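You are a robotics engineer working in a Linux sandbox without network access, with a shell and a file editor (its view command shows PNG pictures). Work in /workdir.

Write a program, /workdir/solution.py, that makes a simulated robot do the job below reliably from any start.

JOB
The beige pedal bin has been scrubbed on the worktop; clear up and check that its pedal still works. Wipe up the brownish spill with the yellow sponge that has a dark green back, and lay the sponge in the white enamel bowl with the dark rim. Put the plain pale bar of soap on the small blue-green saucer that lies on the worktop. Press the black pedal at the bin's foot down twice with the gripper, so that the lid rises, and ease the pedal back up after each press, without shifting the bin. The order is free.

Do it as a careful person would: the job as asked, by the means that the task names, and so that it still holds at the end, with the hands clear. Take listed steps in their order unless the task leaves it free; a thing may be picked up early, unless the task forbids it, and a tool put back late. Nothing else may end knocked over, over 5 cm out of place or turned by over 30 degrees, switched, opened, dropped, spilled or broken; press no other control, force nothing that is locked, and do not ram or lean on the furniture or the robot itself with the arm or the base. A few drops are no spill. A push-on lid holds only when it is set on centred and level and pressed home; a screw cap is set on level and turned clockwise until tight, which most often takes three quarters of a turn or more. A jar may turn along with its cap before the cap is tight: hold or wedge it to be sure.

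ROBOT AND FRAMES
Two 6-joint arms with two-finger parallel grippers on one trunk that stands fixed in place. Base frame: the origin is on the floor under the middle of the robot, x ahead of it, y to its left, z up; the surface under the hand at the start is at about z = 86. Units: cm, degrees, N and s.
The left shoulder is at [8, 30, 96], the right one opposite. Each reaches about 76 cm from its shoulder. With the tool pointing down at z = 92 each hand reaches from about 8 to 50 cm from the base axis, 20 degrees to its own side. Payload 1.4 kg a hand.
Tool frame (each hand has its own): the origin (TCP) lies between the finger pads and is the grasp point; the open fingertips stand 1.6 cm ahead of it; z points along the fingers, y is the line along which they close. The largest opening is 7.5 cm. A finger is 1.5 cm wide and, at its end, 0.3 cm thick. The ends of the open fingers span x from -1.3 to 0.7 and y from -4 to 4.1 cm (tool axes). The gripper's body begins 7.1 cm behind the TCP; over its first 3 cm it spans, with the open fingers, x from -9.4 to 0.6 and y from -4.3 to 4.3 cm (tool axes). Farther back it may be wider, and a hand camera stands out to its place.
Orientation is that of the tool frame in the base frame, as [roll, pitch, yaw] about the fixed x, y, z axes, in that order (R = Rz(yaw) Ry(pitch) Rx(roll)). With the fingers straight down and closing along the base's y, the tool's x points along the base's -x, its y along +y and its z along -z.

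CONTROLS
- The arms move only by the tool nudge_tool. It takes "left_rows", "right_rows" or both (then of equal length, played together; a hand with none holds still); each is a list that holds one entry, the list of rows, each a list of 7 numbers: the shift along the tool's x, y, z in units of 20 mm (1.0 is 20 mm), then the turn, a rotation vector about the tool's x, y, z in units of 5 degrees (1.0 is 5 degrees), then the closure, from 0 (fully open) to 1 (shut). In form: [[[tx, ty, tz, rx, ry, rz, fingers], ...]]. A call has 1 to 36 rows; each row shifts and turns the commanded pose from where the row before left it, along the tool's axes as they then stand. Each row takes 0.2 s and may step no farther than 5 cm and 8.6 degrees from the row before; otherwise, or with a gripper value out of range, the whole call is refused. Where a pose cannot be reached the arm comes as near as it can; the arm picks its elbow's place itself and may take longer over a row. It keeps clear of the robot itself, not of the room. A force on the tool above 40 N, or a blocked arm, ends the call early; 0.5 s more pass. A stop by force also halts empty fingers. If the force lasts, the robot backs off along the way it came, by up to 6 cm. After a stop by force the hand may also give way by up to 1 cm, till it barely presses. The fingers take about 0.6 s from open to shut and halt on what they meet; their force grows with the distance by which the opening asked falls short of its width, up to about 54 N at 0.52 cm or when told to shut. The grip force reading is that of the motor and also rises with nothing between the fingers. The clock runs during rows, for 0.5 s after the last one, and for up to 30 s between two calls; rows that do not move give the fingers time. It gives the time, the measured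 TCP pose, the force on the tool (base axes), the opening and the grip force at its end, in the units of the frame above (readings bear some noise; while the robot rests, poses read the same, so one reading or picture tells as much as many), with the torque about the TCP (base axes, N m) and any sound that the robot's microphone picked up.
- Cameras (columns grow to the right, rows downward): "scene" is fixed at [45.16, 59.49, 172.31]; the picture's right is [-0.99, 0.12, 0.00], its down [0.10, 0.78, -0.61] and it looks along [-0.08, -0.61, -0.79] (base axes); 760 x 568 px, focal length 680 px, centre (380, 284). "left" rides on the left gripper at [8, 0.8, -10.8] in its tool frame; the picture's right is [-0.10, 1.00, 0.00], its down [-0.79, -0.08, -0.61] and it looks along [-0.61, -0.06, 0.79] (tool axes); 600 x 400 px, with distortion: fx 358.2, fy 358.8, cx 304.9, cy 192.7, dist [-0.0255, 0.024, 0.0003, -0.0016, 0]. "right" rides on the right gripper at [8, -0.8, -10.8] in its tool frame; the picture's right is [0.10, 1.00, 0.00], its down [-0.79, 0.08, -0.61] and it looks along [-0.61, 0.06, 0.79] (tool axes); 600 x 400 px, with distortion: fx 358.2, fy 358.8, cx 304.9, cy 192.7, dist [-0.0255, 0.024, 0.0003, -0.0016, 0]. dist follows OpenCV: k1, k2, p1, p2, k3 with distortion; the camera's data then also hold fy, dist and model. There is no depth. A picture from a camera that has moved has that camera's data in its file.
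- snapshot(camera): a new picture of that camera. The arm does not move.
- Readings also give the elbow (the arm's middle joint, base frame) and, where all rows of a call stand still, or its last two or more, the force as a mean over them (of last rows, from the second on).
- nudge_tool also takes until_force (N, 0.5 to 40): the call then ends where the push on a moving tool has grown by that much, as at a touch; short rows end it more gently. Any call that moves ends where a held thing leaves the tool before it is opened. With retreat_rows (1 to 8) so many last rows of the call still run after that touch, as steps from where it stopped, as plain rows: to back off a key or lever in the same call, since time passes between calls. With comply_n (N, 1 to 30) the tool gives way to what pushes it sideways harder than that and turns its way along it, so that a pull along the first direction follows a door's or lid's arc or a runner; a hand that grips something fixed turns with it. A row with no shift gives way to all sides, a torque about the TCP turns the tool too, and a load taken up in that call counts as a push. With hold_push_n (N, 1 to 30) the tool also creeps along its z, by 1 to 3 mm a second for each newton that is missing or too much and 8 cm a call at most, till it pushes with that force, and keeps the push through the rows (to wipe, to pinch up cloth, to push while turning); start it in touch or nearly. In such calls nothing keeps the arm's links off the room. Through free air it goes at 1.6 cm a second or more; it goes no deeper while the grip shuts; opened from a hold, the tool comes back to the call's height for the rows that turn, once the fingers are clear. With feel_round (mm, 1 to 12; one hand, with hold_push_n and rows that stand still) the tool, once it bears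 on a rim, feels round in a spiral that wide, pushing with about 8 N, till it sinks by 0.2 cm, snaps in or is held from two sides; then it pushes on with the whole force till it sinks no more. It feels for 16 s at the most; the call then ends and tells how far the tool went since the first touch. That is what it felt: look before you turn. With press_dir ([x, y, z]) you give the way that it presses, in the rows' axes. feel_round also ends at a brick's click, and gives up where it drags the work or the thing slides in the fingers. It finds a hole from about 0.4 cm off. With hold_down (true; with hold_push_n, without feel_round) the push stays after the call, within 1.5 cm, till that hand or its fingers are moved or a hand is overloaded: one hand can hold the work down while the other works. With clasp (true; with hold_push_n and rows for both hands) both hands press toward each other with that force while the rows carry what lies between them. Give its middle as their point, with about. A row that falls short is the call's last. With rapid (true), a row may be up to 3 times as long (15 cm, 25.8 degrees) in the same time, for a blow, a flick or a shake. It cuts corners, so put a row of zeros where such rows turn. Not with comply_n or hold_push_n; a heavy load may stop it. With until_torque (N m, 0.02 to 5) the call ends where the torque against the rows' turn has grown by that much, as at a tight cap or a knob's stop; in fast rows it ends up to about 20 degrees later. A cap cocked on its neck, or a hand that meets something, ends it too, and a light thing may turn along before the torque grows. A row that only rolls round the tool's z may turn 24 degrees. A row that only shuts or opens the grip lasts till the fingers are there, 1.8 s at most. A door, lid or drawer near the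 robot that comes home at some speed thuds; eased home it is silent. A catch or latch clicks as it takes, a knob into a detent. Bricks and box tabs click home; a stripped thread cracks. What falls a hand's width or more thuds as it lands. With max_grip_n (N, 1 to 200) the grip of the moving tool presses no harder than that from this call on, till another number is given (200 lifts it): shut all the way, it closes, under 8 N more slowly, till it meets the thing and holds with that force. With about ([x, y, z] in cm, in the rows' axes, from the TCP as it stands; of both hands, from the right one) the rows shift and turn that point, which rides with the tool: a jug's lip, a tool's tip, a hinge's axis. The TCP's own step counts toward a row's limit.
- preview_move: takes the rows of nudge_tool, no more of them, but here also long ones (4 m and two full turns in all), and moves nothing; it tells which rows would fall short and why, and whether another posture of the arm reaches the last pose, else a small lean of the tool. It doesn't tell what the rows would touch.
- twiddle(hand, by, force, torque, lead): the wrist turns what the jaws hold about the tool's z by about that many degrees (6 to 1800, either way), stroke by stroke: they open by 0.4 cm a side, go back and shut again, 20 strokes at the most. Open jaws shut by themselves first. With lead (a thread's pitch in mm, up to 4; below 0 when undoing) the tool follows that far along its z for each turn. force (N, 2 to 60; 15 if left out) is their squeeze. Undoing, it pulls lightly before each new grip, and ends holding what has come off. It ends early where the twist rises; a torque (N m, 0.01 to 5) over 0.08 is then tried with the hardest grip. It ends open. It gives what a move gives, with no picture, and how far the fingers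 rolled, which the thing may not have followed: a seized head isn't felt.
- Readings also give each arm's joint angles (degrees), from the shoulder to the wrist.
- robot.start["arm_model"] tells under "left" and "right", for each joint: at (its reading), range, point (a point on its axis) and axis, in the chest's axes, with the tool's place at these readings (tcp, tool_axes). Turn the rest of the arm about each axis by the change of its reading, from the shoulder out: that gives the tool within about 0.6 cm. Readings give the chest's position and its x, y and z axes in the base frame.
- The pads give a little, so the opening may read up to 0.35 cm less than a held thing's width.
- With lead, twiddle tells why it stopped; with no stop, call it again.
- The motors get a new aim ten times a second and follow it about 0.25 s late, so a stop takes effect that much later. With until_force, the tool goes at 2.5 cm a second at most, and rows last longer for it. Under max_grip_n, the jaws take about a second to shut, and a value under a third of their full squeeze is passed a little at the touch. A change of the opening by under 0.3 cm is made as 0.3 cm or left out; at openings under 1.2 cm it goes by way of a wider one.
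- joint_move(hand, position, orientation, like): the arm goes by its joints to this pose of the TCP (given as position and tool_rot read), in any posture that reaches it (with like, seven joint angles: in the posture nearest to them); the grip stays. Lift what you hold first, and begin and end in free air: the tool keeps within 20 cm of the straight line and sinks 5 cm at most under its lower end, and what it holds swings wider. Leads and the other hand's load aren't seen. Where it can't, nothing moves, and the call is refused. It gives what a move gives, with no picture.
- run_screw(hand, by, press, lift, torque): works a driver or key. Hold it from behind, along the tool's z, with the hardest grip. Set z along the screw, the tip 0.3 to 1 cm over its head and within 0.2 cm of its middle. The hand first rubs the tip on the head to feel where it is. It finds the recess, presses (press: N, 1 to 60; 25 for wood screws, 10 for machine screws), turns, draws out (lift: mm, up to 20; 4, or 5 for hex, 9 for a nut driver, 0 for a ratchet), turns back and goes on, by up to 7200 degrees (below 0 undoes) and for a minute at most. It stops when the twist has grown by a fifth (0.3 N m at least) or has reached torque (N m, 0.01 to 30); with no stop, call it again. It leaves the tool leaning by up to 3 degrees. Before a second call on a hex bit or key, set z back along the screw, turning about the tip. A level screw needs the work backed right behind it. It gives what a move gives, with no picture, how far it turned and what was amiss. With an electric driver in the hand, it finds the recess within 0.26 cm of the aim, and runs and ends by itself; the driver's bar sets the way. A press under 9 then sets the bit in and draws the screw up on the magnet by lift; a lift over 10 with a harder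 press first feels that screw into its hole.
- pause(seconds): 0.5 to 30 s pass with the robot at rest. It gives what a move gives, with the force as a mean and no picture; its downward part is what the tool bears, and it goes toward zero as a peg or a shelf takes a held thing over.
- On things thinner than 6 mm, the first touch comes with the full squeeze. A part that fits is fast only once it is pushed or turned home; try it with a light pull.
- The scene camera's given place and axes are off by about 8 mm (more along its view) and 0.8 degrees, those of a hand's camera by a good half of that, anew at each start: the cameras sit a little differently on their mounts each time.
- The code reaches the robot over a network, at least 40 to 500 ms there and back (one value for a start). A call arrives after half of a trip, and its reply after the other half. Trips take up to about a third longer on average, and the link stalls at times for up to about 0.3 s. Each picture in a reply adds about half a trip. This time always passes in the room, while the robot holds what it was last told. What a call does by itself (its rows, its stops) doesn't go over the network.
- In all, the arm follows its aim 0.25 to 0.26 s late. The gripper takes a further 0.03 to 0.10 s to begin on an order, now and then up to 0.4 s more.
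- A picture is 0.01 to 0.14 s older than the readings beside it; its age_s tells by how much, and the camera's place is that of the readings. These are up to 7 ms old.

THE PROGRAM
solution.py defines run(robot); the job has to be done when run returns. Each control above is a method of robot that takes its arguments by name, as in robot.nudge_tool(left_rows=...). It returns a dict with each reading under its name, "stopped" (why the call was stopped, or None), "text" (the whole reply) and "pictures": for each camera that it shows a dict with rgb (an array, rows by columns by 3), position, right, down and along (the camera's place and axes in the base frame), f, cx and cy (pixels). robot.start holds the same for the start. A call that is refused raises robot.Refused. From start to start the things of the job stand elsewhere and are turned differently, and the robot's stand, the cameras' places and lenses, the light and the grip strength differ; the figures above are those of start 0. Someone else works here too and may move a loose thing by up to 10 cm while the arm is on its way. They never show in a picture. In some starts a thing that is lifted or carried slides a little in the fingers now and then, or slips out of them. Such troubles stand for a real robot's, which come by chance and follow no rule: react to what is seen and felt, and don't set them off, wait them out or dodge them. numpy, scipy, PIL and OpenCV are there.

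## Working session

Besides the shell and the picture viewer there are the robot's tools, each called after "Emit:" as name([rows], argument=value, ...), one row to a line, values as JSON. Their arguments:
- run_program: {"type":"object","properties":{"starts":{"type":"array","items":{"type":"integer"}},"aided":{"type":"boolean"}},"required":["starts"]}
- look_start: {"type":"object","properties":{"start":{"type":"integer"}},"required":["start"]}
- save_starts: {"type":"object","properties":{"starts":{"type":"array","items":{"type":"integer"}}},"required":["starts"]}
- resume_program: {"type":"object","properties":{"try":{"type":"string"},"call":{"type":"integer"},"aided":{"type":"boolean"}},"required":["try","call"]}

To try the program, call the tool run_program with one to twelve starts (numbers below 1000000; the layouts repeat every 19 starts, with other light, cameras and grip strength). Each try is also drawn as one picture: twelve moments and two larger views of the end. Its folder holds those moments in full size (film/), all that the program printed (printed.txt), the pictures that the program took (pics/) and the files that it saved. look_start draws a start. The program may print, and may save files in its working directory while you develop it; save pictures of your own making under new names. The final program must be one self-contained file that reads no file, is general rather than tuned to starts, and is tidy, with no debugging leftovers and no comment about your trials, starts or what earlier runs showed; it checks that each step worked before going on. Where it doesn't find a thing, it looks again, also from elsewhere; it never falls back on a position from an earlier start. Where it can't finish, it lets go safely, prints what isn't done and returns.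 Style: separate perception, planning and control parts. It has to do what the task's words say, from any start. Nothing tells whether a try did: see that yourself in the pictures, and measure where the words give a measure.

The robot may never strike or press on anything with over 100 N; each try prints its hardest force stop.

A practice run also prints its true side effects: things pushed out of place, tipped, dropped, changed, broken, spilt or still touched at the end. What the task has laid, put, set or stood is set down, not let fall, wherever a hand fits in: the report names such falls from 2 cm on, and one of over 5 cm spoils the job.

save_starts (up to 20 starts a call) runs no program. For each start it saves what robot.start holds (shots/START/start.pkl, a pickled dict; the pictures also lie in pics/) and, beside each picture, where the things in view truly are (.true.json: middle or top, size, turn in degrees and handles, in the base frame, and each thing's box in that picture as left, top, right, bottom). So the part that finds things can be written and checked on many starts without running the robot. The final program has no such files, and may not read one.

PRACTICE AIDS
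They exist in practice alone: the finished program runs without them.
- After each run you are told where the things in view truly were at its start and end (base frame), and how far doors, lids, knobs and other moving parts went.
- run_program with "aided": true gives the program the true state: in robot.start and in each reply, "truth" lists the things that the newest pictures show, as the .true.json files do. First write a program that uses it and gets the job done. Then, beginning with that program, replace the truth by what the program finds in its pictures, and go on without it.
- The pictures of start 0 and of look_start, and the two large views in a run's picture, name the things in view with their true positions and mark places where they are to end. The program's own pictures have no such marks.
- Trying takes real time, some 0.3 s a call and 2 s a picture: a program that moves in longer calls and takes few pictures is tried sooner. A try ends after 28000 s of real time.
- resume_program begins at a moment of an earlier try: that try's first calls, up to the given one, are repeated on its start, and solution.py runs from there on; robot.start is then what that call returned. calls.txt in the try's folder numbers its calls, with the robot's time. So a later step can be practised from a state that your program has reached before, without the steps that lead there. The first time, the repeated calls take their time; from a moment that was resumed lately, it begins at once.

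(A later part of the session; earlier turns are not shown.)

```bash
cd /workdir && ls -la . src tmp runs && cat src/a_geometry.py
```

```text
.:
total 44
drwxr-xr-x  8 agent agent 4096 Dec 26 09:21 .
drwxr-xr-x 22 root  root  4096 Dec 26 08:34 ..
drwxr-xr-x  2 agent agent 4096 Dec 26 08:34 pics
drwxr-xr-x  6 agent agent 4096 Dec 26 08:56 runs
drwxr-xr-x 41 agent agent 4096 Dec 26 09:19 shots
-rw-r--r--  1 agent agent 4139 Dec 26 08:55 solution.py
drwxr-xr-x  2 agent agent 4096 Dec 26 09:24 src
drwxr-xr-x  3 agent agent 4096 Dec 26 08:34 start0
drwxr-xr-x  2 agent agent 4096 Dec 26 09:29 tmp

runs:
total 24
drwxr-xr-x 6 agent agent 4096 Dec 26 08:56 .
drwxr-xr-x 8 agent agent 4096 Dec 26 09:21 ..
drwxr-xr-x 4 agent agent 4096 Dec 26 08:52 002_start0
drwxr-xr-x 4 agent agent 4096 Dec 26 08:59 003_start0
drwxr-xr-x 4 agent agent 4096 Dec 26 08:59 003_start10
drwxr-xr-x 4 agent agent 4096 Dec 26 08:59 003_start12

src:
total 56
drwxr-xr-x 2 agent agent  4096 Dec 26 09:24 .
drwxr-xr-x 8 agent agent  4096 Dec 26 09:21 ..
-rw-r--r-- 1 agent agent  4867 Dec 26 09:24 a_geometry.py
-rw-r--r-- 1 agent agent 26176 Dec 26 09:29 b_perception.py
-rw-r--r-- 1 agent agent  1702 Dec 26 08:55 kin.py
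-rw-r--r-- 1 agent agent  2443 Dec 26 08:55 kin0.py
-rw-r--r-- 1 agent agent  3477 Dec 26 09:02 p0.py

tmp:
total 13804
drwxr-xr-x 2 agent agent    4096 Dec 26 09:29 .
drwxr-xr-x 8 agent agent    4096 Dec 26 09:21 ..
-rw-r--r-- 1 agent agent    2098 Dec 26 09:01 cal.py
-rw-r--r-- 1 agent agent    2720 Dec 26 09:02 cal2.py
-rw-r--r-- 1 agent agent     991 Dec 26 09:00 col.py
-rw-r--r-- 1 agent agent     549 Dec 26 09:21 crop.py
-rw-r--r-- 1 agent agent     443 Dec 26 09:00 lm.py
-rw-r--r-- 1 agent agent 2677113 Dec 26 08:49 m0.png
-rw-r--r-- 1 agent agent 2783497 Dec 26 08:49 m1.png
-rw-r--r-- 1 agent agent 2722418 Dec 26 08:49 m2.png
-rw-r--r-- 1 agent agent 2686369 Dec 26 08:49 m3.png
-rw-r--r-- 1 agent agent 1949316 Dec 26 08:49 m4.png
-rw-r--r-- 1 agent agent     438 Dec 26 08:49 mont.py
-rw-r--r-- 1 agent agent     603 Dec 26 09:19 mont2.py
-rw-r--r-- 1 agent agent     759 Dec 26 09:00 sp.py
-rw-r--r-- 1 agent agent     620 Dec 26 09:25 t_cls.py
-rw-r--r-- 1 agent agent    2120 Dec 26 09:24 t_det.py
-rw-r--r-- 1 agent agent     918 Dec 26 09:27 t_hand.py
-rw-r--r-- 1 agent agent    1178 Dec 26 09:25 t_ped.py
-rw-r--r-- 1 agent agent     983 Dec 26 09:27 t_sp.py
-rw-r--r-- 1 agent agent     813 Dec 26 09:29 t_sp2.py
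-rw-r--r-- 1 agent agent     893 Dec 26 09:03 tips.py
-rw-r--r-- 1 agent agent     799 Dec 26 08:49 tr.py
-rw-r--r-- 1 agent agent 1235746 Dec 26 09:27 v.png
"""Clear up the worktop and test the pedal bin.

The soap goes on the saucer, the spill is wiped up, the sponge goes in the bowl
and the bin's pedal is pressed twice.  Parts: geometry, perception, planning,
control and the job itself.  Units are cm, degrees and N, in the base frame.
"""
from dataclasses import dataclass
from functools import cached_property
from itertools import product

import cv2
import numpy as np
from scipy import ndimage

# =============================================================================
# Geometry
# =============================================================================

TOP = 86.0                              # height of the worktop
UP = np.array([0.0, 0.0, 1.0])
SIDE = {"left": 1, "right": -1}
SHOULDER_AHEAD, UPPER_ARM, FOREARM, WRIST_LINK = 2.0, 26.39, 25.23, 7.39
ELBOW_STRAIGHT = 13.77                  # the elbow's reading with the arm stretched
WRIST_IN_TOOL = np.array([-4.37, 0.0, -16.65])


def turn(vector):
    """Rotation matrix of a rotation vector."""
    return cv2.Rodrigues(np.radians(np.asarray(vector, float)))[0]


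def turn_vector(matrix):
    return np.degrees(cv2.Rodrigues(matrix)[0].ravel())


def from_rpy(roll, pitch, yaw):
    return turn([0, 0, yaw]) @ turn([0, pitch, 0]) @ turn([roll, 0, 0])


def heading(angle):
    return np.array([np.cos(np.radians(angle)), np.sin(np.radians(angle)), 0.0])


def azimuth(vector):
    return float(np.degrees(np.arctan2(vector[1], vector[0])))


def wrap(angle, period=360):
    return (angle + period / 2) % period - period / 2


def apart(a, b):
    """Distance of two points seen from above."""
    return float(np.hypot(a[0] - b[0], a[1] - b[1]))


@dataclass(frozen=True)
class Pose:
    p: np.ndarray
    R: np.ndarray

    @staticmethod
    def of(values):
        """From x, y, z, roll, pitch, yaw."""
        return Pose(np.array(values[:3], float), from_rpy(*values[3:]))

    @staticmethod
    def flat(point, yaw, z=TOP):
        return Pose.of([point[0], point[1], z, 0, 0, yaw])

    @staticmethod
    def tool(point, bearing, tilt):
        """Fingers down, then raised by tilt toward the bearing; they close level."""
        return Pose(np.array(point, float), from_rpy(0, 180 - tilt, bearing))

    @property
    def values(self):
        R = self.R
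        return np.r_[self.p, np.degrees([np.arctan2(R[2, 1], R[2, 2]), -np.arcsin(np.clip(R[2, 0], -1, 1))]), self.yaw]

    @property
    def yaw(self):
        return azimuth(self.R[:, 0])

    @property
    def inverse(self):
        return Pose(-self.R.T @ self.p, self.R.T)

    def __matmul__(self, other):
        return Pose(self.p + self.R @ other.p, self.R @ other.R)

    def carry(self, points):
        return np.asarray(points, float) @ self.R.T + self.p

    def shifted(self, shift):
        return Pose(self.p + shift, self.R)

    def twisted(self, twist):
        """Shifted by twist[:3] and turned about its own origin by twist[3:]."""
        return Pose(self.p + twist[:3], turn(twist[3:]) @ self.R)

    def twist_to(self, other):
        return np.r_[other.p - self.p, turn_vector(other.R @ self.R.T)]


def arm_base(hand):
    return np.array([6.0, 30.0 * SIDE[hand], 96.0])


class Posture:
    """The joints and links of an arm whose tool is at a pose."""

    def __init__(self, hand, tool):
        base, fingers = arm_base(hand), tool.R[:, 2]
        wrist = tool.carry(WRIST_IN_TOOL)
        swing = azimuth(wrist - base)
        ahead, across = heading(swing), heading(swing + 90)
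        pitch = np.arctan2(fingers @ ahead, fingers[2]) % (2 * np.pi)
        link = np.sin(pitch) * ahead + np.cos(pitch) * UP
        shoulder, knuckle = base + SHOULDER_AHEAD * ahead, wrist - WRIST_LINK * link
        span = knuckle - shoulder
        self.stretch = float(np.linalg.norm(span))
        bend = np.arccos(np.clip((self.stretch ** 2 - UPPER_ARM ** 2 - FOREARM ** 2) / (2 * UPPER_ARM * FOREARM), -1, 1))
        lean = np.arctan2(span @ ahead, span[2]) - np.arctan2(FOREARM * np.sin(bend), UPPER_ARM + FOREARM * np.cos(bend))
        elbow = shoulder + UPPER_ARM * (np.sin(lean) * ahead + np.cos(lean) * UP)
        under = np.cos(pitch) * ahead - np.sin(pitch) * UP
        sideways = np.arcsin(np.clip(fingers @ across, -1, 1))
        roll = np.arctan2(-under @ tool.R[:, 1], under @ tool.R[:, 0])
        self.tool = tool
        self.joints = np.r_[swing, np.degrees([lean, bend, pitch - lean - bend, sideways, roll])]
        self.joints += [0, 0, ELBOW_STRAIGHT, -ELBOW_STRAIGHT, 0, 0]
        self.pivots = np.array([base, shoulder, elbow, knuckle, wrist, wrist])
        self.axes = np.array([UP, across, across, across, under, fingers])

    @property
    def jacobian(self):
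        """The tool's twist for a degree of each joint."""
        return np.vstack([np.radians(np.cross(self.axes, self.tool.p - self.pivots).T), self.axes.T])
```

```bash
cd /workdir && cat src/b_perception.py
```

```text
# =============================================================================
# Perception
# =============================================================================

WORK_X, WORK_Y = (24.0, 92.0), (-70.0, 70.0)    # where things are looked for
FINGERTIP = np.array([0.55, 0.15, 1.55])        # a finger's apex; y counts from its pad
PEDAL_TOP, PEDAL_TO_BIN = 4.25, 15.0
BIN_RADIUS, BIN_HEIGHT = 12.5, 38.0
BOWL_RADIUS, BOWL_HEIGHT = 8.5, 5.6
SAUCER_RADIUS, SAUCER_HEIGHT = 6.4, 1.2


def ring(radius, z, count=48, x=0.0):
    angles = np.linspace(0, 2 * np.pi, count, endpoint=False)
    return np.c_[x + radius * np.cos(angles), radius * np.sin(angles), np.full(count, z)]


def grid(length, width, z, count=4):
    return np.array([[length * u, width * v, z] for u, v in product(np.linspace(-0.5, 0.5, count), repeat=2)])


def rounded_box(length, width, low, high, corner, edge):
    layers = ((low, edge), (low + 0.3 * edge, 0.3 * edge), (low + edge, 0),
              (high - edge, 0), (high - 0.3 * edge, 0.3 * edge), (high, edge))
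    quarters = ((1, 1, 0), (-1, 1, 90), (-1, -1, 180), (1, -1, 270))
    return np.array([[u * (length / 2 - corner), v * (width / 2 - corner), z] + (corner - inset) * heading(start + angle)
                     for (z, inset), (u, v, start), angle in product(layers, quarters, (0, 30, 60, 90))])


@dataclass(frozen=True)
class Model:
    """What a thing looks like.  Its frame lies at the middle of its foot."""
    size: tuple         # length, width, height
    parts: tuple        # convex point sets that make its outline
    colour: str         # the colour that the outline bounds
    probes: tuple       # (points, colour, least share of them that has this colour)
    yaws: tuple         # turns that a search tries


def block_model(size, corner, edge, colour, face):
    length, width, height = size
    probes = ((grid(length - 2, width - 2, height), face, 0.5), (ring(length, 1.0, 16), "worktop", 0.0))
    return Model(size, (rounded_box(length, width, 0, height, corner, edge),), colour, probes, (0, 30, 60, 90, 120, 150))


MODELS = {
    "bowl": Model((2 * BOWL_RADIUS, 2 * BOWL_RADIUS, BOWL_HEIGHT), (ring(BOWL_RADIUS - 0.15, BOWL_HEIGHT - 0.15),), "white",
                  ((ring(6, BOWL_HEIGHT, 12), "white", 0.5), (ring(BOWL_RADIUS, BOWL_HEIGHT, 24), "line", 0.35),
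                   (ring(13, 3.0, 16), "worktop", 0.15)), (0,)),
    "saucer": Model((2 * SAUCER_RADIUS, 2 * SAUCER_RADIUS, SAUCER_HEIGHT),
                    (np.vstack([ring(SAUCER_RADIUS, SAUCER_HEIGHT - 0.1), ring(SAUCER_RADIUS, SAUCER_HEIGHT - 0.25)]),), "teal",
                    ((ring(5.3, 1.0, 20), "teal", 0.25), (ring(8.5, 1.0, 16), "worktop", 0.2)), (0,)),
    "sponge": block_model((9.5, 6.5, 3.15), 0.7, 0.15, "sponge", "green"),
    "soap": block_model((8.5, 5.5, 3.5), 0.45, 0.4, "soap", "soap"),
    "pedal": Model((4.8, 9.3, PEDAL_TOP),
                   (rounded_box(4.8, 9.3, PEDAL_TOP - 0.85, PEDAL_TOP, 1.0, 0.2),
                    np.vstack([ring(BIN_RADIUS - 0.3, z, x=PEDAL_TO_BIN) for z in (-0.1, 2.2)])), "black",
                   ((grid(3.2, 7.4, PEDAL_TOP), "black", 0.6),
                    (grid(2, 14, 1.0) - [7.5, 0, 0], "worktop", 0.4),
                    (np.vstack([ring(9, z, 8, PEDAL_TO_BIN) for z in (9, 14)]), "white", 0.5)), (-30, 0, 30)),
}


def sample(image, pixels):
    """The image at the pixels, between its points; zero outside it."""
    flat = np.asarray(pixels, np.float32).reshape(-1, 2)
    padded = np.resize(flat, (-(-len(flat) // 1000), 1000, 2))
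    values = cv2.remap(image, padded, None, cv2.INTER_LINEAR)
    return values.reshape(-1, *image.shape[2:])[:len(flat)].reshape(*np.shape(pixels)[:-1], *image.shape[2:])


def disc(diameter):
    return cv2.getStructuringElement(cv2.MORPH_ELLIPSE, (diameter, diameter))


class View:
    """One picture, freed of distortion, with its colours and edges."""

    def __init__(self, name, picture, tool=None, gap=0.0):
        self.name, self.gap = name, gap
        self.focal = np.array([picture["f"], picture.get("fy", picture["f"])])
        self.centre = np.array([picture["cx"], picture["cy"]]) - 0.5
        left, _, right = np.linalg.svd(np.array([picture["right"], picture["down"], picture["along"]]).T)
        camera = Pose(np.array(picture["position"], float), left @ right)
        self.carrier = camera if tool is None else tool
        self.mount = self.carrier.inverse @ camera
        rgb = np.asarray(picture["rgb"], np.float32) / 255
        if "dist" in picture:
            K = np.array([[self.focal[0], 0, self.centre[0]], [0, self.focal[1], self.centre[1]], [0, 0, 1]])
            maps = cv2.initUndistortRectifyMap(K, np.array(picture["dist"], float), None, K, rgb.shape[1::-1], cv2.CV_32FC1)
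            rgb = cv2.remap(rgb, *maps, cv2.INTER_LINEAR, borderMode=cv2.BORDER_REPLICATE)
        self.rgb = cv2.GaussianBlur(rgb, (0, 0), 0.7)
        self.lab = cv2.cvtColor(self.rgb, cv2.COLOR_RGB2Lab)
        self.open = np.ones(rgb.shape[:2], np.float32)      # 0 where the robot is in the way
        self.found_edges = {}

    def camera(self, errors):
        """The camera's pose, given the twists of its carrier and of its mount."""
        return self.carrier.twisted(errors[:6]) @ self.mount.twisted(errors[6:12])

    def project(self, camera, points):
        local = (points - camera.p) @ camera.R
        return local[..., :2] / np.maximum(local[..., 2:], 0.5) * self.focal + self.centre

    def scale(self, camera, point):
        """Pixels to the centimetre at a point."""
        return self.focal[0] / max(np.linalg.norm(point - camera.p), 8.0)

    def cover(self, camera, points, margin):
        """Marks what these points enclose as hidden."""
        hull = cv2.convexHull(self.project(camera, points).clip(-5000, 5000).astype(np.int32))
        cv2.fillConvexPoly(self.open, hull, 0)
        cv2.polylines(self.open, [hull], True, 0, 2 * margin)

    @cached_property
    def colours(self):
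        light, a, b = cv2.split(self.lab)
        hue, chroma = np.degrees(np.arctan2(b, a)) % 360, np.hypot(a, b)
        thin_dark = cv2.morphologyEx(light, cv2.MORPH_BLACKHAT, disc(9)) > 14
        redness = a - np.interp(b, [18, 40, 52], [4.0, 8.0, 1.0])      # glare and lamp glow pale the worktop
        masks = {
            "worktop": (redness > 0) & (light > 24) & (chroma > 30 - 0.45 * np.maximum(light - 35, 0)),
            "soap": (redness < -1.5) & (hue < 120) & (chroma > np.where(a < -2, 12, 19)) & (light > 30),
            "sponge": (redness < -1.5) & (hue < 158) & (chroma > 14) & ((light > 35) | (a < -7)),
            "green": (hue > 115) & (hue < 158) & (a < -9) & (light < 62),
            "teal": (hue > 145) & (hue < 230) & (chroma > 8) & (light > 35),
            "white": (light > 48) & (chroma < 32) & (a < 9) & (a > -9),
            "black": (light < 42) & (chroma < 23) & (a > -7),
            "line": cv2.dilate(thin_dark.astype(np.uint8), disc(5)) > 0,
        }
        return {name: mask.astype(np.float32) for name, mask in masks.items()}

    def edges(self, colour):
        """Points and outward normals where a colour meets its background (white: a dark rim)."""
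        if colour not in self.found_edges:
            mask = cv2.morphologyEx(self.colours[colour].astype(np.uint8), cv2.MORPH_OPEN, np.ones((3, 3)))
            contours = [c[:, 0].astype(float) for c in cv2.findContours(mask, cv2.RETR_LIST, cv2.CHAIN_APPROX_NONE)[0] if len(c) > 24]
            points = np.vstack([np.zeros((1, 2))] + contours)
            normals = np.vstack([np.ones((1, 2))] + [(np.roll(c, -3, 0) - np.roll(c, 3, 0))[:, ::-1] * [-1, 1] for c in contours])
            normals /= np.linalg.norm(normals, axis=1, keepdims=True) + 1e-9
            steps = np.arange(-3.0, 5.1 if colour == "white" else 3.6, 0.5)
            across = points[:, None] + steps[:, None] * normals[:, None]
            profile = sample(self.lab, across)
            good = sample(self.open, across).min(axis=1) > 0.99
            if colour == "white":
                light = profile[..., 0]
                depth = np.minimum(light[:, :1] - 12, light[:, -1:]) - light
                weight = np.maximum(depth - 0.6 * depth.max(axis=1, keepdims=True), 0) + 1e-9
                offset = weight @ steps / weight.sum(axis=1)
                good &= depth.max(axis=1) > 5
            else:
                profile = (profile - profile[:, :1]) * [0.4, 1.0, 0.5]
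                change = profile[:, -1:]
                share = (profile * change).sum(axis=2) / ((change ** 2).sum(axis=2) + 1)
                offset = steps[-1] + 0.25 - 0.5 * share.clip(0, 1).sum(axis=1)
                behind = self.colours["worktop"] + (colour == "soap") * self.colours["teal"]
                good &= (sample(behind, across[:, -1]) > 0.5) & (np.linalg.norm(change[:, 0], axis=1) > 5)
            self.found_edges[colour] = (points + offset[:, None] * normals)[good], normals[good]
        return self.found_edges[colour]


def outline(view, camera, points):
    """The corners of a convex part's outline in a picture."""
    pixels = view.project(camera, points)
    return pixels[cv2.convexHull(pixels.astype(np.float32), returnPoints=False).ravel()]


def outline_distance(view, camera, model, pose, pixels):
    """How far pixels lie outside a thing's outline, and the outline's normal there."""
    distances, normals = [], []
    for part in model.parts:
        corners = outline(view, camera, pose.carry(part))
        sides = (np.roll(corners, -1, 0) - corners)[:, ::-1] * [1, -1]
        sides /= np.linalg.norm(sides, axis=1, keepdims=True) + 1e-9
        beyond = pixels @ sides.T - (corners * sides).sum(axis=1)
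        distances.append(beyond.max(axis=1))
        normals.append(sides[beyond.argmax(axis=1)])
    nearest, each = np.argmin(distances, axis=0), np.arange(len(pixels))
    return np.array(distances)[nearest, each], np.array(normals)[nearest, each]


def slopes(function, values, step=0.01):
    base = function(values)
    return base, np.array([function(values + step * unit) - base for unit in np.eye(len(values))]).T / step


@dataclass
class Match:
    """A thing's outline laid over a picture."""
    values: np.ndarray      # the camera's two twists, then the thing's pose
    spread: np.ndarray      # their covariance
    support: float          # share of the outline that lies on edges
    surprise: float         # squared distance from what was expected, in standard deviations

    @property
    def pose(self):
        return Pose.of(self.values[12:])


def match_outline(view, model, expected, spread):
    """Fits camera errors and a thing's pose to a picture's edges; None if it isn't seen there."""
    values = np.array(expected, float)
    points, normals = view.edges(model.colour)
    scale = view.scale(view.camera(values), values[12:15])
    noise = 0.5 + 0.04 * scale
    stiffness = np.linalg.inv(spread)

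    def distance(v, pixels):
        return outline_distance(view, view.camera(v), model, Pose.of(v[12:]), pixels)

    near = np.abs(distance(values, points)[0]) < 4.5 * scale
    points, normals = points[near], normals[near]
    for gate in (3.0, 2.5, 2.0, 1.5, 1.0, 0.7, 0.5, 0.35, 0.25, 0.25):
        gate = max(gate * scale, 2.0)
        off, facing = distance(values, points)
        used = np.flatnonzero((np.abs(off) < gate) & ((facing * normals).sum(axis=1) > 0.6))
        if len(used) < 15:
            return None
        few = points[used[::1 + len(used) // 120]]
        off, slope = slopes(lambda v: distance(v, few)[0], values)
        worth = min(len(used) / scale / 3, 10) / len(few)       # neighbours err alike: 3 cm of edge count once
        weight = worth / noise ** 2 / (1 + (3 * off / gate) ** 2)
        information = slope.T @ (weight[:, None] * slope) + stiffness
        values -= np.linalg.solve(information, slope.T @ (weight * off) + stiffness @ (values - expected))
    support = judge_outline(view, model, values, points[used], gate)
    if not support:
        return None
    return Match(values, np.linalg.inv(information), support, float((values - expected) @ stiffness @ (values - expected)))


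def spills_over(view, model, match):
    """Whether the thing's colour goes on beyond much of the matched outline."""
    camera = view.camera(match.values)
    along = outline_marks(outline(view, camera, match.pose.carry(model.parts[0])))
    outward = along - along.mean(axis=0)
    beyond = along + outward / np.linalg.norm(outward, axis=1, keepdims=True) * (3 + 0.4 * view.scale(camera, match.pose.p))
    return model.colour in ("soap", "sponge", "teal") and sample(view.colours[model.colour] * view.open, beyond).mean() > 0.25


def outline_marks(corners, count=80):
    loop = np.vstack([corners, corners[:1]])
    run = np.r_[0, np.cumsum(np.linalg.norm(np.diff(loop, axis=0), axis=1))]
    marks = np.linspace(0, run[-1], count, endpoint=False)
    return np.c_[np.interp(marks, run, loop[:, 0]), np.interp(marks, run, loop[:, 1])]


def judge_outline(view, model, values, points, gate):
    """The share of an outline that lies on edges, or 0 if the picture speaks against the thing."""
    camera, pose = view.camera(values), Pose.of(values[12:])
    for probes, colour, least in model.probes:
        pixels = view.project(camera, pose.carry(probes))
        seen = sample(view.open, pixels) > 0.99
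        if seen.sum() >= 3 and sample(view.colours[colour], pixels[seen]).mean() < least:
            return 0.0
    corners = outline(view, camera, pose.carry(model.parts[0]))
    inside = cv2.fillConvexPoly(np.zeros(view.open.shape, np.uint8), corners.clip(-5000, 5000).round().astype(np.int32), 1)
    inside = (cv2.erode(inside, disc(5)) > 0) & (view.open > 0)
    if inside.sum() < 40 or (view.colours["worktop"] * (view.lab[..., 1] > 11))[inside].mean() > 0.08:
        return 0.0
    share = float((np.linalg.norm(outline_marks(corners)[:, None] - points, axis=2).min(axis=1) < gate).mean())
    return share if share >= 0.2 else 0.0


def likely_places(view, camera, model, count=3):
    """The poses on the worktop at which a picture's colours fit a thing best."""
    xs, ys = np.meshgrid(np.arange(*WORK_X), np.arange(*WORK_Y), indexing="ij")
    places = np.stack([xs, ys, np.full(xs.shape, TOP)], axis=-1)
    scores = []
    for yaw in model.yaws:
        score = 1.0
        for probes, colour, _ in model.probes:
            pixels = view.project(camera, places[:, :, None] + Pose.flat([0, 0], yaw, 0).carry(probes))
            score = score * sample(view.colours[colour] * view.open, pixels).mean(axis=2)
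        scores.append(ndimage.gaussian_filter(score, 0.8))
    best, found = np.max(scores, axis=0), []
    while len(found) < count and best.max() > 0.04:
        cell = np.unravel_index(best.argmax(), best.shape)
        found.append(Pose.flat(places[cell], model.yaws[np.argmax([score[cell] for score in scores])]))
        best[np.hypot(xs - xs[cell], ys - ys[cell]) < 4] = 0
    return found


def find_fingertip(view, expected):
    """The apex of the dark finger near a pixel, or None if its background is dark too."""
    u, v = expected.round().astype(int)
    light, a, b = cv2.split(view.lab[v - 36:v + 44, u - 36:u + 36])
    tone = light + 0.8 * np.hypot(a, b)
    finger, behind = np.percentile(tone[-10:], 15), np.median(tone[:40])
    labels, count = ndimage.label(tone < (finger + behind) / 2)
    if behind - finger < 35 or not labels[-1].any():
        return None
    rows, columns = np.nonzero(labels == np.bincount(labels[-1][labels[-1] > 0]).argmax())
    top = rows.min()
    if top < 3 or np.ptp(columns[rows < top + 12]) > 20:
        return None
    return np.array([u - 36 + columns[rows < top + 3].mean(), v - 36 + top - 0.5])


def finger_hulls(gap):
    """Point sets round the two fingers and the body behind them, in the tool frame."""
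    finger = np.array([[0.6, 0, 1.6], [-1.3, 0, 1.6], [0.6, 0.3, 1.6], [0.6, 0, -7], [-6, 0, -7], [0.6, 1.9, -6.2]])
    return [(finger + [0, gap / 2, 0]) * [1, side, 1] for side in (1, -1)] + [
        np.array(list(product((0.6, -9.4), (-5.0, 5.0), (-6.6, -8.0))))]


class Belief:
    """A Kalman filter over the things' poses and the errors of cameras and joints."""

    JOINT_OFFSETS = np.array([1.0, 1.0, 1.0, 1.5, 1.8, 2.5])
    JOINT_PLAY = np.array([0.25, 0.3, 0.4, 0.8, 0.9, 0.9])
    WOBBLE = np.array([0.06] * 3 + [0.25] * 3)
    LYING = np.array([4.0, 4.0, 0.05, 0.3, 0.3, 25.0])
    SURPRISE = 22.0

    def __init__(self):
        self.slots, self.mean, self.spread = {}, np.zeros(0), np.zeros((0, 0))
        self.last_joints = {}
        self.reset("scene", [0.7] * 3 + [0.7] * 3)
        self.reset("scene mount", [0.01] * 6)
        for hand in SIDE:
            self.reset(hand, self.JOINT_OFFSETS)
            self.reset(hand + " play", self.JOINT_PLAY)
            self.reset(hand + " wobble", self.WOBBLE)
            self.reset(hand + " mount", [0.3] * 3 + [0.4] * 3)

    def reset(self, name, deviations, values=0.0):
        if name not in self.slots:
            self.slots[name] = slice(len(self.mean), len(self.mean) + 6)
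            self.mean, self.spread = np.pad(self.mean, (0, 6)), np.pad(self.spread, (0, 6))
        self.fade(name, 0.0, deviations)
        self.mean[self.slots[name]] = values

    def fade(self, name, kept, deviations):
        """Keeps a share of what is known about a slot and fills up with its usual scatter."""
        slot = self.slots[name]
        self.mean[slot] *= kept
        self.spread[slot] *= kept
        self.spread[:, slot] *= kept
        self.spread[slot, slot] += (1 - kept ** 2) * np.diag(np.square(deviations))

    def pick(self, name):
        return np.eye(len(self.mean))[self.slots[name]]

    def play_kept(self, hand, posture):
        return float(np.exp(-np.linalg.norm(posture.joints - self.last_joints.get(hand, posture.joints)) / 90))

    def advance(self, hand, reading):
        """Moves on to the posture in which a hand takes its next picture."""
        posture = Posture(hand, reading)
        self.fade(hand + " play", self.play_kept(hand, posture), self.JOINT_PLAY)
        self.fade(hand + " wobble", 0.0, self.WOBBLE)
        self.last_joints[hand] = posture.joints

    def tool_error(self, hand, reading):
        posture = Posture(hand, reading)
        kept = self.play_kept(hand, posture)
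        joints = self.mean[self.slots[hand]] + kept * self.mean[self.slots[hand + " play"]]
        return posture.jacobian @ joints + kept * self.mean[self.slots[hand + " wobble"]]

    def true_pose(self, hand, reading):
        return reading.twisted(self.tool_error(hand, reading))

    def reading_for(self, hand, pose):
        """What the arm reads when its tool truly is at a pose."""
        return pose.twisted(-self.tool_error(hand, pose.twisted(-self.tool_error(hand, pose))))

    def errors_of(self, view):
        """The matrix that takes the state to the two twists of a view's camera."""
        name, carrier = view.name, self.pick(view.name)
        if name in SIDE:
            carrier = Posture(name, view.carrier).jacobian @ (carrier + self.pick(name + " play")) + self.pick(name + " wobble")
        return np.vstack([carrier, self.pick(name + " mount")])

    def camera(self, view):
        return view.camera(self.errors_of(view) @ self.mean)

    def absorb(self, matrix, values, spread):
        """Takes on new values and a new covariance for matrix @ state."""
        before = matrix @ self.spread @ matrix.T
        gain = np.linalg.solve(before, matrix @ self.spread).T
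        self.mean += gain @ (values - matrix @ self.mean)
        self.spread -= gain @ (before - spread) @ gain.T
        self.spread = (self.spread + self.spread.T) / 2

    def pose(self, thing):
        return Pose.of(self.mean[self.slots[thing]]) if thing in self.slots else None

    def doubt(self, thing):
        slot = self.slots[thing]
        return float(np.sqrt(np.trace(self.spread[slot, slot][:2, :2])))

    def learn_mount(self, view):
        """Learns how a hand's camera sits from where it sees the open fingertips."""
        matrix = self.pick(view.name + " mount")
        tips = (FINGERTIP + [0, view.gap / 2, 0]) * np.array([[1, 1, 1], [1, -1, 1]])
        expected, slope = slopes(lambda twist: view.project(view.mount.twisted(twist), tips).ravel(), matrix @ self.mean)
        seen = [find_fingertip(view, pixel) for pixel in expected.reshape(2, 2)]
        if any(tip is None for tip in seen):
            return False
        stiffness, miss = np.linalg.inv(matrix @ self.spread @ matrix.T), np.ravel(seen) - expected
        spread = np.linalg.inv(stiffness + slope.T @ slope / 1.5 ** 2)
        step = spread @ slope.T @ miss / 1.5 ** 2
        if step @ stiffness @ step + np.sum((miss - slope @ step) ** 2) / 1.5 ** 2 > 2 * self.SURPRISE:
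            return False
        self.absorb(matrix, matrix @ self.mean + step, spread)
        return True

    def track(self, view, thing):
        """Looks for a thing where it is believed to be."""
        matrix = np.vstack([self.errors_of(view), self.pick(thing)])
        match = match_outline(view, MODELS[thing], matrix @ self.mean, matrix @ self.spread @ matrix.T)
        if match is None or match.surprise > self.SURPRISE:
            return None
        self.absorb(matrix, match.values, match.spread)
        return match

    def try_at(self, view, model, pose, deviations):
        """Matches a thing near a pose without taking the result on."""
        errors = self.errors_of(view)
        spread = np.diag(np.r_[np.zeros(12), np.square(deviations)])
        spread[:12, :12] = errors @ self.spread @ errors.T
        return match_outline(view, model, np.r_[errors @ self.mean, pose.values], spread)

    def search(self, view, thing):
        """Looks for a thing anywhere on the worktop and forgets its old place if it is found."""
        model = MODELS[thing]
        tries = [(self.try_at(view, model, pose, self.LYING), pose) for pose in likely_places(view, self.camera(view), model)]
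        tries = [(match, pose) for match, pose in tries if match and match.support >= 0.36
                 and match.surprise < self.SURPRISE and not spills_over(view, model, match)]
        if not tries:
            return None
        match, pose = max(tries, key=lambda pair: pair[0].support)
        self.reset(thing, self.LYING, pose.values)
        self.absorb(np.vstack([self.errors_of(view), self.pick(thing)]), match.values, match.spread)
        return match


CELL = 0.25
PLAN = np.stack(np.meshgrid(np.arange(*WORK_X, CELL), np.arange(*WORK_Y, CELL), [TOP], indexing="ij"), axis=-1)[:, :, 0]


def cells_of(points):
    """Row and column of points in the plan of the worktop."""
    return tuple(np.round((np.asarray(points)[..., k] - PLAN[0, 0, k]) / CELL).astype(int).clip(0, PLAN.shape[k] - 1) for k in (0, 1))


def solid_of(thing):
    """Point sets that enclose all of a thing."""
    extra = {"bowl": [np.vstack([ring(BOWL_RADIUS, BOWL_HEIGHT), ring(7.5, 2.8), ring(4.5, 0)])],
             "pedal": [np.vstack([ring(BIN_RADIUS + 0.5, z, x=PEDAL_TO_BIN) for z in (0, BIN_HEIGHT)]),
                       np.vstack([grid(6, 11, z) for z in (BIN_HEIGHT - 6, BIN_HEIGHT - 2)])]}
    return list(MODELS[thing].parts) + extra.get(thing, [])


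class TopView:
    """A picture laid flat on the worktop, without what the robot and the known things hide."""

    def __init__(self, view, camera, things):
        for thing, pose in things.items():
            for part in solid_of(thing):
                points = pose.carry(part)
                if ((points - camera.p) @ camera.R[:, 2]).max() > 0:
                    view.cover(camera, points, int(1 + 0.5 * view.scale(camera, pose.p)))
        pixels, rays = view.project(camera, PLAN), PLAN - camera.p
        steep = -rays[..., 2] > 0.3 * np.linalg.norm(rays, axis=2)
        self.seen = (sample(view.open, pixels) > 0.99) & steep & (rays @ camera.R[:, 2] > 1)
        self.bare = self.seen & (sample(view.colours["worktop"], pixels) > 0.5)
        self.tone = np.log(sample(view.rgb, pixels) + 0.02)

    def clutter(self):
        """Cells of small things that stand free on the worktop."""
        labels, count = ndimage.label(self.seen & ~self.bare)
        areas = np.bincount(labels.ravel()) * CELL ** 2
        return ((areas > 6) & (areas < 130))[labels] & (labels > 0)

    def above_ground(self, values):
        """Values less their median over the worktop round about."""
        valid = ndimage.binary_erosion(self.bare, iterations=2)
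        if not valid.any():
            return np.zeros(values.shape)
        weight = cv2.GaussianBlur(valid.astype(np.float32), (0, 0), 5 / CELL) + 1e-6
        filled = np.where(valid, values, cv2.GaussianBlur(values * valid, (0, 0), 5 / CELL) / weight)
        ground = ndimage.median_filter(filled[::4, ::4], 17)
        return np.where(valid, cv2.GaussianBlur(filled, (0, 0), 1) - cv2.resize(ground, values.shape[::-1]), 0)

    def stains(self, least_area):
        """Sharp-edged patches that lack blue and are no shadows: (strength, points), strongest first."""
        tint = self.above_ground(self.tone[..., 2] - self.tone[..., 0])
        shade = self.above_ground(self.tone[..., 0])
        labels, count = ndimage.label(ndimage.binary_opening((tint < -0.09) & (shade > -0.2), iterations=2))
        found = []
        for label in np.flatnonzero(np.bincount(labels.ravel())[1:] * CELL ** 2 >= least_area) + 1:
            patch = ndimage.binary_fill_holes(labels == label)
            area = patch.sum() * CELL ** 2
            inward = ndimage.binary_erosion(patch, iterations=1) & ~ndimage.binary_erosion(patch, iterations=4)
            outward = ndimage.binary_dilation(patch, iterations=4) & ~ndimage.binary_dilation(patch, iterations=1)
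            step = np.median(tint[outward]) - np.median(tint[inward])
            if area < 200 and step > 0.1 and self.bare[outward].mean() > 0.6 and np.median(shade[outward]) > -0.08:
                found.append((step * np.sqrt(area), PLAN[ndimage.binary_dilation(patch, iterations=2)]))
        return sorted(found, key=lambda stain: -stain[0])
```

```bash
cd /workdir && cat solution.py && cat tmp/t_det.py
```

```text
import numpy as np
from scipy.spatial.transform import Rotation as Rot
UP=np.array([0,0,1.])
def rpy(a): return Rot.from_euler('xyz',a,degrees=True).as_matrix()
def tool_axes(azimuth,tilt,roll=0.):
    return Rot.from_euler('ZYZ',[azimuth,180-tilt,roll],degrees=True).as_matrix()
SIDE={'left':1,'right':-1}
L2,L3,L4,L5,OFF,BEND=26.39,25.23,7.39,16.65,4.37,13.77
def ik(hand,p,R):
    s=SIDE[hand]
    w=p-L5*R[:,2]-OFF*R[:,0]
    d=w-np.array([6,30*s,96.])
    a=np.arctan2(d[1],d[0]); f=np.array([np.cos(a),np.sin(a),0]); n=np.array([-f[1],f[0],0])
    z=R[:,2]
    j5=np.arcsin(np.clip(z@n,-1,1))
    pit=np.arctan2(z@f,z[2])%(2*np.pi)
    u=np.sin(pit)*f+np.cos(pit)*UP
    q=d-2*f-L4*u
    r,h=q@f,q[2]; D=np.hypot(r,h)
    c=np.clip((D*D-L2*L2-L3*L3)/(2*L2*L3),-1,1)
    e=np.arccos(c)
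    j2=np.arctan2(r,h)-np.arctan2(L3*np.sin(e),L2+L3*np.cos(e))
    j3=np.degrees(e)+BEND
    j4=np.degrees(pit-j2)-j3
    x0=np.cross(n,u)
    j6=np.degrees(np.arctan2(np.cross(x0,R[:,0])@z,x0@R[:,0]))
    return np.array([np.degrees(a),np.degrees(j2),j3,j4,np.degrees(j5),j6]),D

class Arm:
    def __init__(s,robot,hand):
        s.robot,s.hand,s.grip=robot,hand,0.; s.take(robot.start)
    def take(s,r):
        h=s.hand; s.r=r
        s.p=np.array(r[h+'_position']); s.R=rpy(r[h+'_tool_rot']); s.f=np.array(r[h+'_ft_force']); s.gap=r[h+'_finger_gap']
    def rows(s,pts,step=2.5,turn=6.):
        out=[]; p,R=s.p,s.R
        for q,Q in pts:
            q=np.array(q,float); w=Rot.from_matrix(R.T@Q).as_rotvec()
            n=max(1,int(np.ceil(max(np.linalg.norm(q-p)/step,np.degrees(np.linalg.norm(w))/turn))))
            for i in range(n):
                Ri=R@Rot.from_rotvec(w*i/n).as_matrix()
                out.append([*map(float,Ri.T@(q-p)/n/2),*map(float,np.degrees(w)/n/5),s.grip])
            p,R=q,Q
        return out
    def send(s,rows,**kw):
        for i in range(0,len(rows),36):
            s.take(s.robot.nudge_tool(**{s.hand+'_rows':[rows[i:i+36]]},**kw))
            if s.r['stopped']: break
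        return s.r['stopped']
    def go(s,p,R=None,step=2.5,**kw):
        R=s.R if R is None else R
        st=s.send(s.rows([(p,R)],step),**kw)
        print('%6.1f'%s.r['time'],s.hand,'to',np.round(p,1),'err',(s.p-p).round(2),'rot',np.degrees(Rot.from_matrix(s.R@R.T).as_rotvec()).round(1),'f',s.f,'gap',s.gap,st or '',[l for l in s.r['text'].split('\n') if not l.startswith(('left','right','chest','time'))])
        return st
import pickle
def run(robot):
    T={t['name']:t for t in robot.start['truth']}
    L,Rr=Arm(robot,'left'),Arm(robot,'right')
    log=[]
    def snap(a,tag):
        r=robot.snapshot(camera=a.hand); log.append(dict(tag=tag,hand=a.hand,p=a.p,R=a.R,q=a.r[a.hand+'_joint angles'],pic=r['pictures'][a.hand],truth=r['truth']))
    for a in (L,Rr): a.go(a.p+[0,0,9])
    so=np.array(T['olive soap bar']['centre']); sp=np.array(T['sponge']['centre'])
    c=np.array(T['sponge']['corners']); e=c[0]-c[1]; f=c[1]-c[2]; e=e if np.linalg.norm(e)>np.linalg.norm(f) else f
    for a,o,yaw in ((Rr,sp,np.degrees(np.arctan2(e[1],e[0]))),(L,so,T['olive soap bar']['yaw'])):
        s=SIDE[a.hand]
        rad=np.degrees(np.arctan2(o[1]-30*s,o[0]-6)); yaw=(yaw-rad+90)%180-90+rad
        a.go([30,25*s,101],tool_axes(-45*s,0)); snap(a,'survey')
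        a.go([35,15*s,101],tool_axes(-20*s,0)); snap(a,'survey2')
        for tilt,back,up in ((0,5,10),(0,0,6),(25,3,10),(25,3,6),(50,6,10),(50,6,6)):
            R=tool_axes(yaw,tilt); d=np.array([np.cos(np.radians(yaw)),np.sin(np.radians(yaw)),0])
            p=o-back*d+[0,0,up]
            q,D=ik(a.hand,p,R)
            if D>51: continue
            a.go(p,R); snap(a,f'{tilt},{back},{up}')
        a.go(a.p+[0,0,6]); a.go([28,35*s,100],tool_axes(0,0))
    log.append(dict(tag='scene',pic=robot.snapshot(camera='scene')['pictures']['scene']))
    pickle.dump(dict(T=T,log=log),open('log.pkl','wb'))
    a=Rr; a.go([38,-55,92],tool_axes(-30,0)); a.grip=1.
    a.go([38,-55,88.5]); a.go([38,-55,86.5],step=.3)
    for i in range(3): a.go(a.p)
    a.go([38,-55,92])
    a.go([38,-55,86],until_force=4,step=.3)
    for i in range(2): a.go(a.p)
    a.go([38,-55,92])
import sys,pickle,json,time
exec(open('src/a_geometry.py').read()+open('src/b_perception.py').read())
NAMES={'pedal':'pedal','bowl':'corn basin','saucer':'saucer','sponge':'sponge','soap':'olive soap bar'}
def truth(T):
    T={t['name']:t for t in T} if isinstance(T,list) else T; o={}
    for n,k in NAMES.items():
        if k not in T: continue
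        t=T[k]; yaw=t.get('yaw',0)
        if n=='sponge':
            c=np.array(t['corners']); e=c[0]-c[1]; f=c[1]-c[2]; yaw=azimuth(e if np.linalg.norm(e)>np.linalg.norm(f) else f)
        o[n]=Pose.flat(t['centre'],yaw)
    return o
def draw(v,B,names):
    im=(v.rgb*255*(0.6+0.4*v.open[...,None])).astype(np.uint8).copy()
    for n in names:
        for p in MODELS[n].parts: cv2.polylines(im,[outline(v,B.camera(v),B.pose(n).carry(p)).clip(-3000,3000).round().astype(np.int32)],1,(0,0,255),1)
    return im
def sheet(ims,w,n,name='tmp/v.png'):
    h=int(w*0.72); ims=[cv2.resize(i,(w,h),interpolation=cv2.INTER_AREA) for i in ims]
    while len(ims)%n: ims.append(ims[0]*0)
    cv2.imwrite(name,np.vstack([np.hstack(ims[i:i+n]) for i in range(0,len(ims),n)])[...,::-1])
if __name__=='__main__':
  offs=[]
  for i in range(39):
    d=pickle.load(open(f'shots/{i}/start.pkl','rb')); T=truth(json.load(open(f'shots/{i}/pics/000_scene.true.json'))['things'])
    B=Belief(); v=View('scene',d['pictures']['scene']); t0=time.time(); o=f'{i:2d} '
    M={n:B.search(v,n) for n in MODELS}
    E={n:(B.pose(n).p-T[n].p)[:2] for n in M if M[n] and n in T}; m=np.median(list(E.values()),0)
    for n in M: o+=(f'{n[:3]} {M[n].support:.2f} {np.linalg.norm(E[n]-m):.1f}'+(f' {wrap(B.pose(n).yaw-T[n].yaw,180):+3.0f}' if n in('pedal','soap','sponge') else '') if n in E else n[:3]+' --').ljust(17 if n in('pedal','soap','sponge') else 13)
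    for h in SIDE:
        w=View(h,d['pictures'][h],Pose.of([*d[h+'_position'],*d[h+'_tool_rot']]),d[h+'_finger_gap'])
        ok=B.learn_mount(w); o+='T' if ok else '-'
        if ok: offs.append(B.mean[B.slots[h+' mount']].copy())
    print(o,m.round(1),'%.1fs'%(time.time()-t0))
  print(np.mean(offs,0).round(2),np.std(offs,0).round(2))
```

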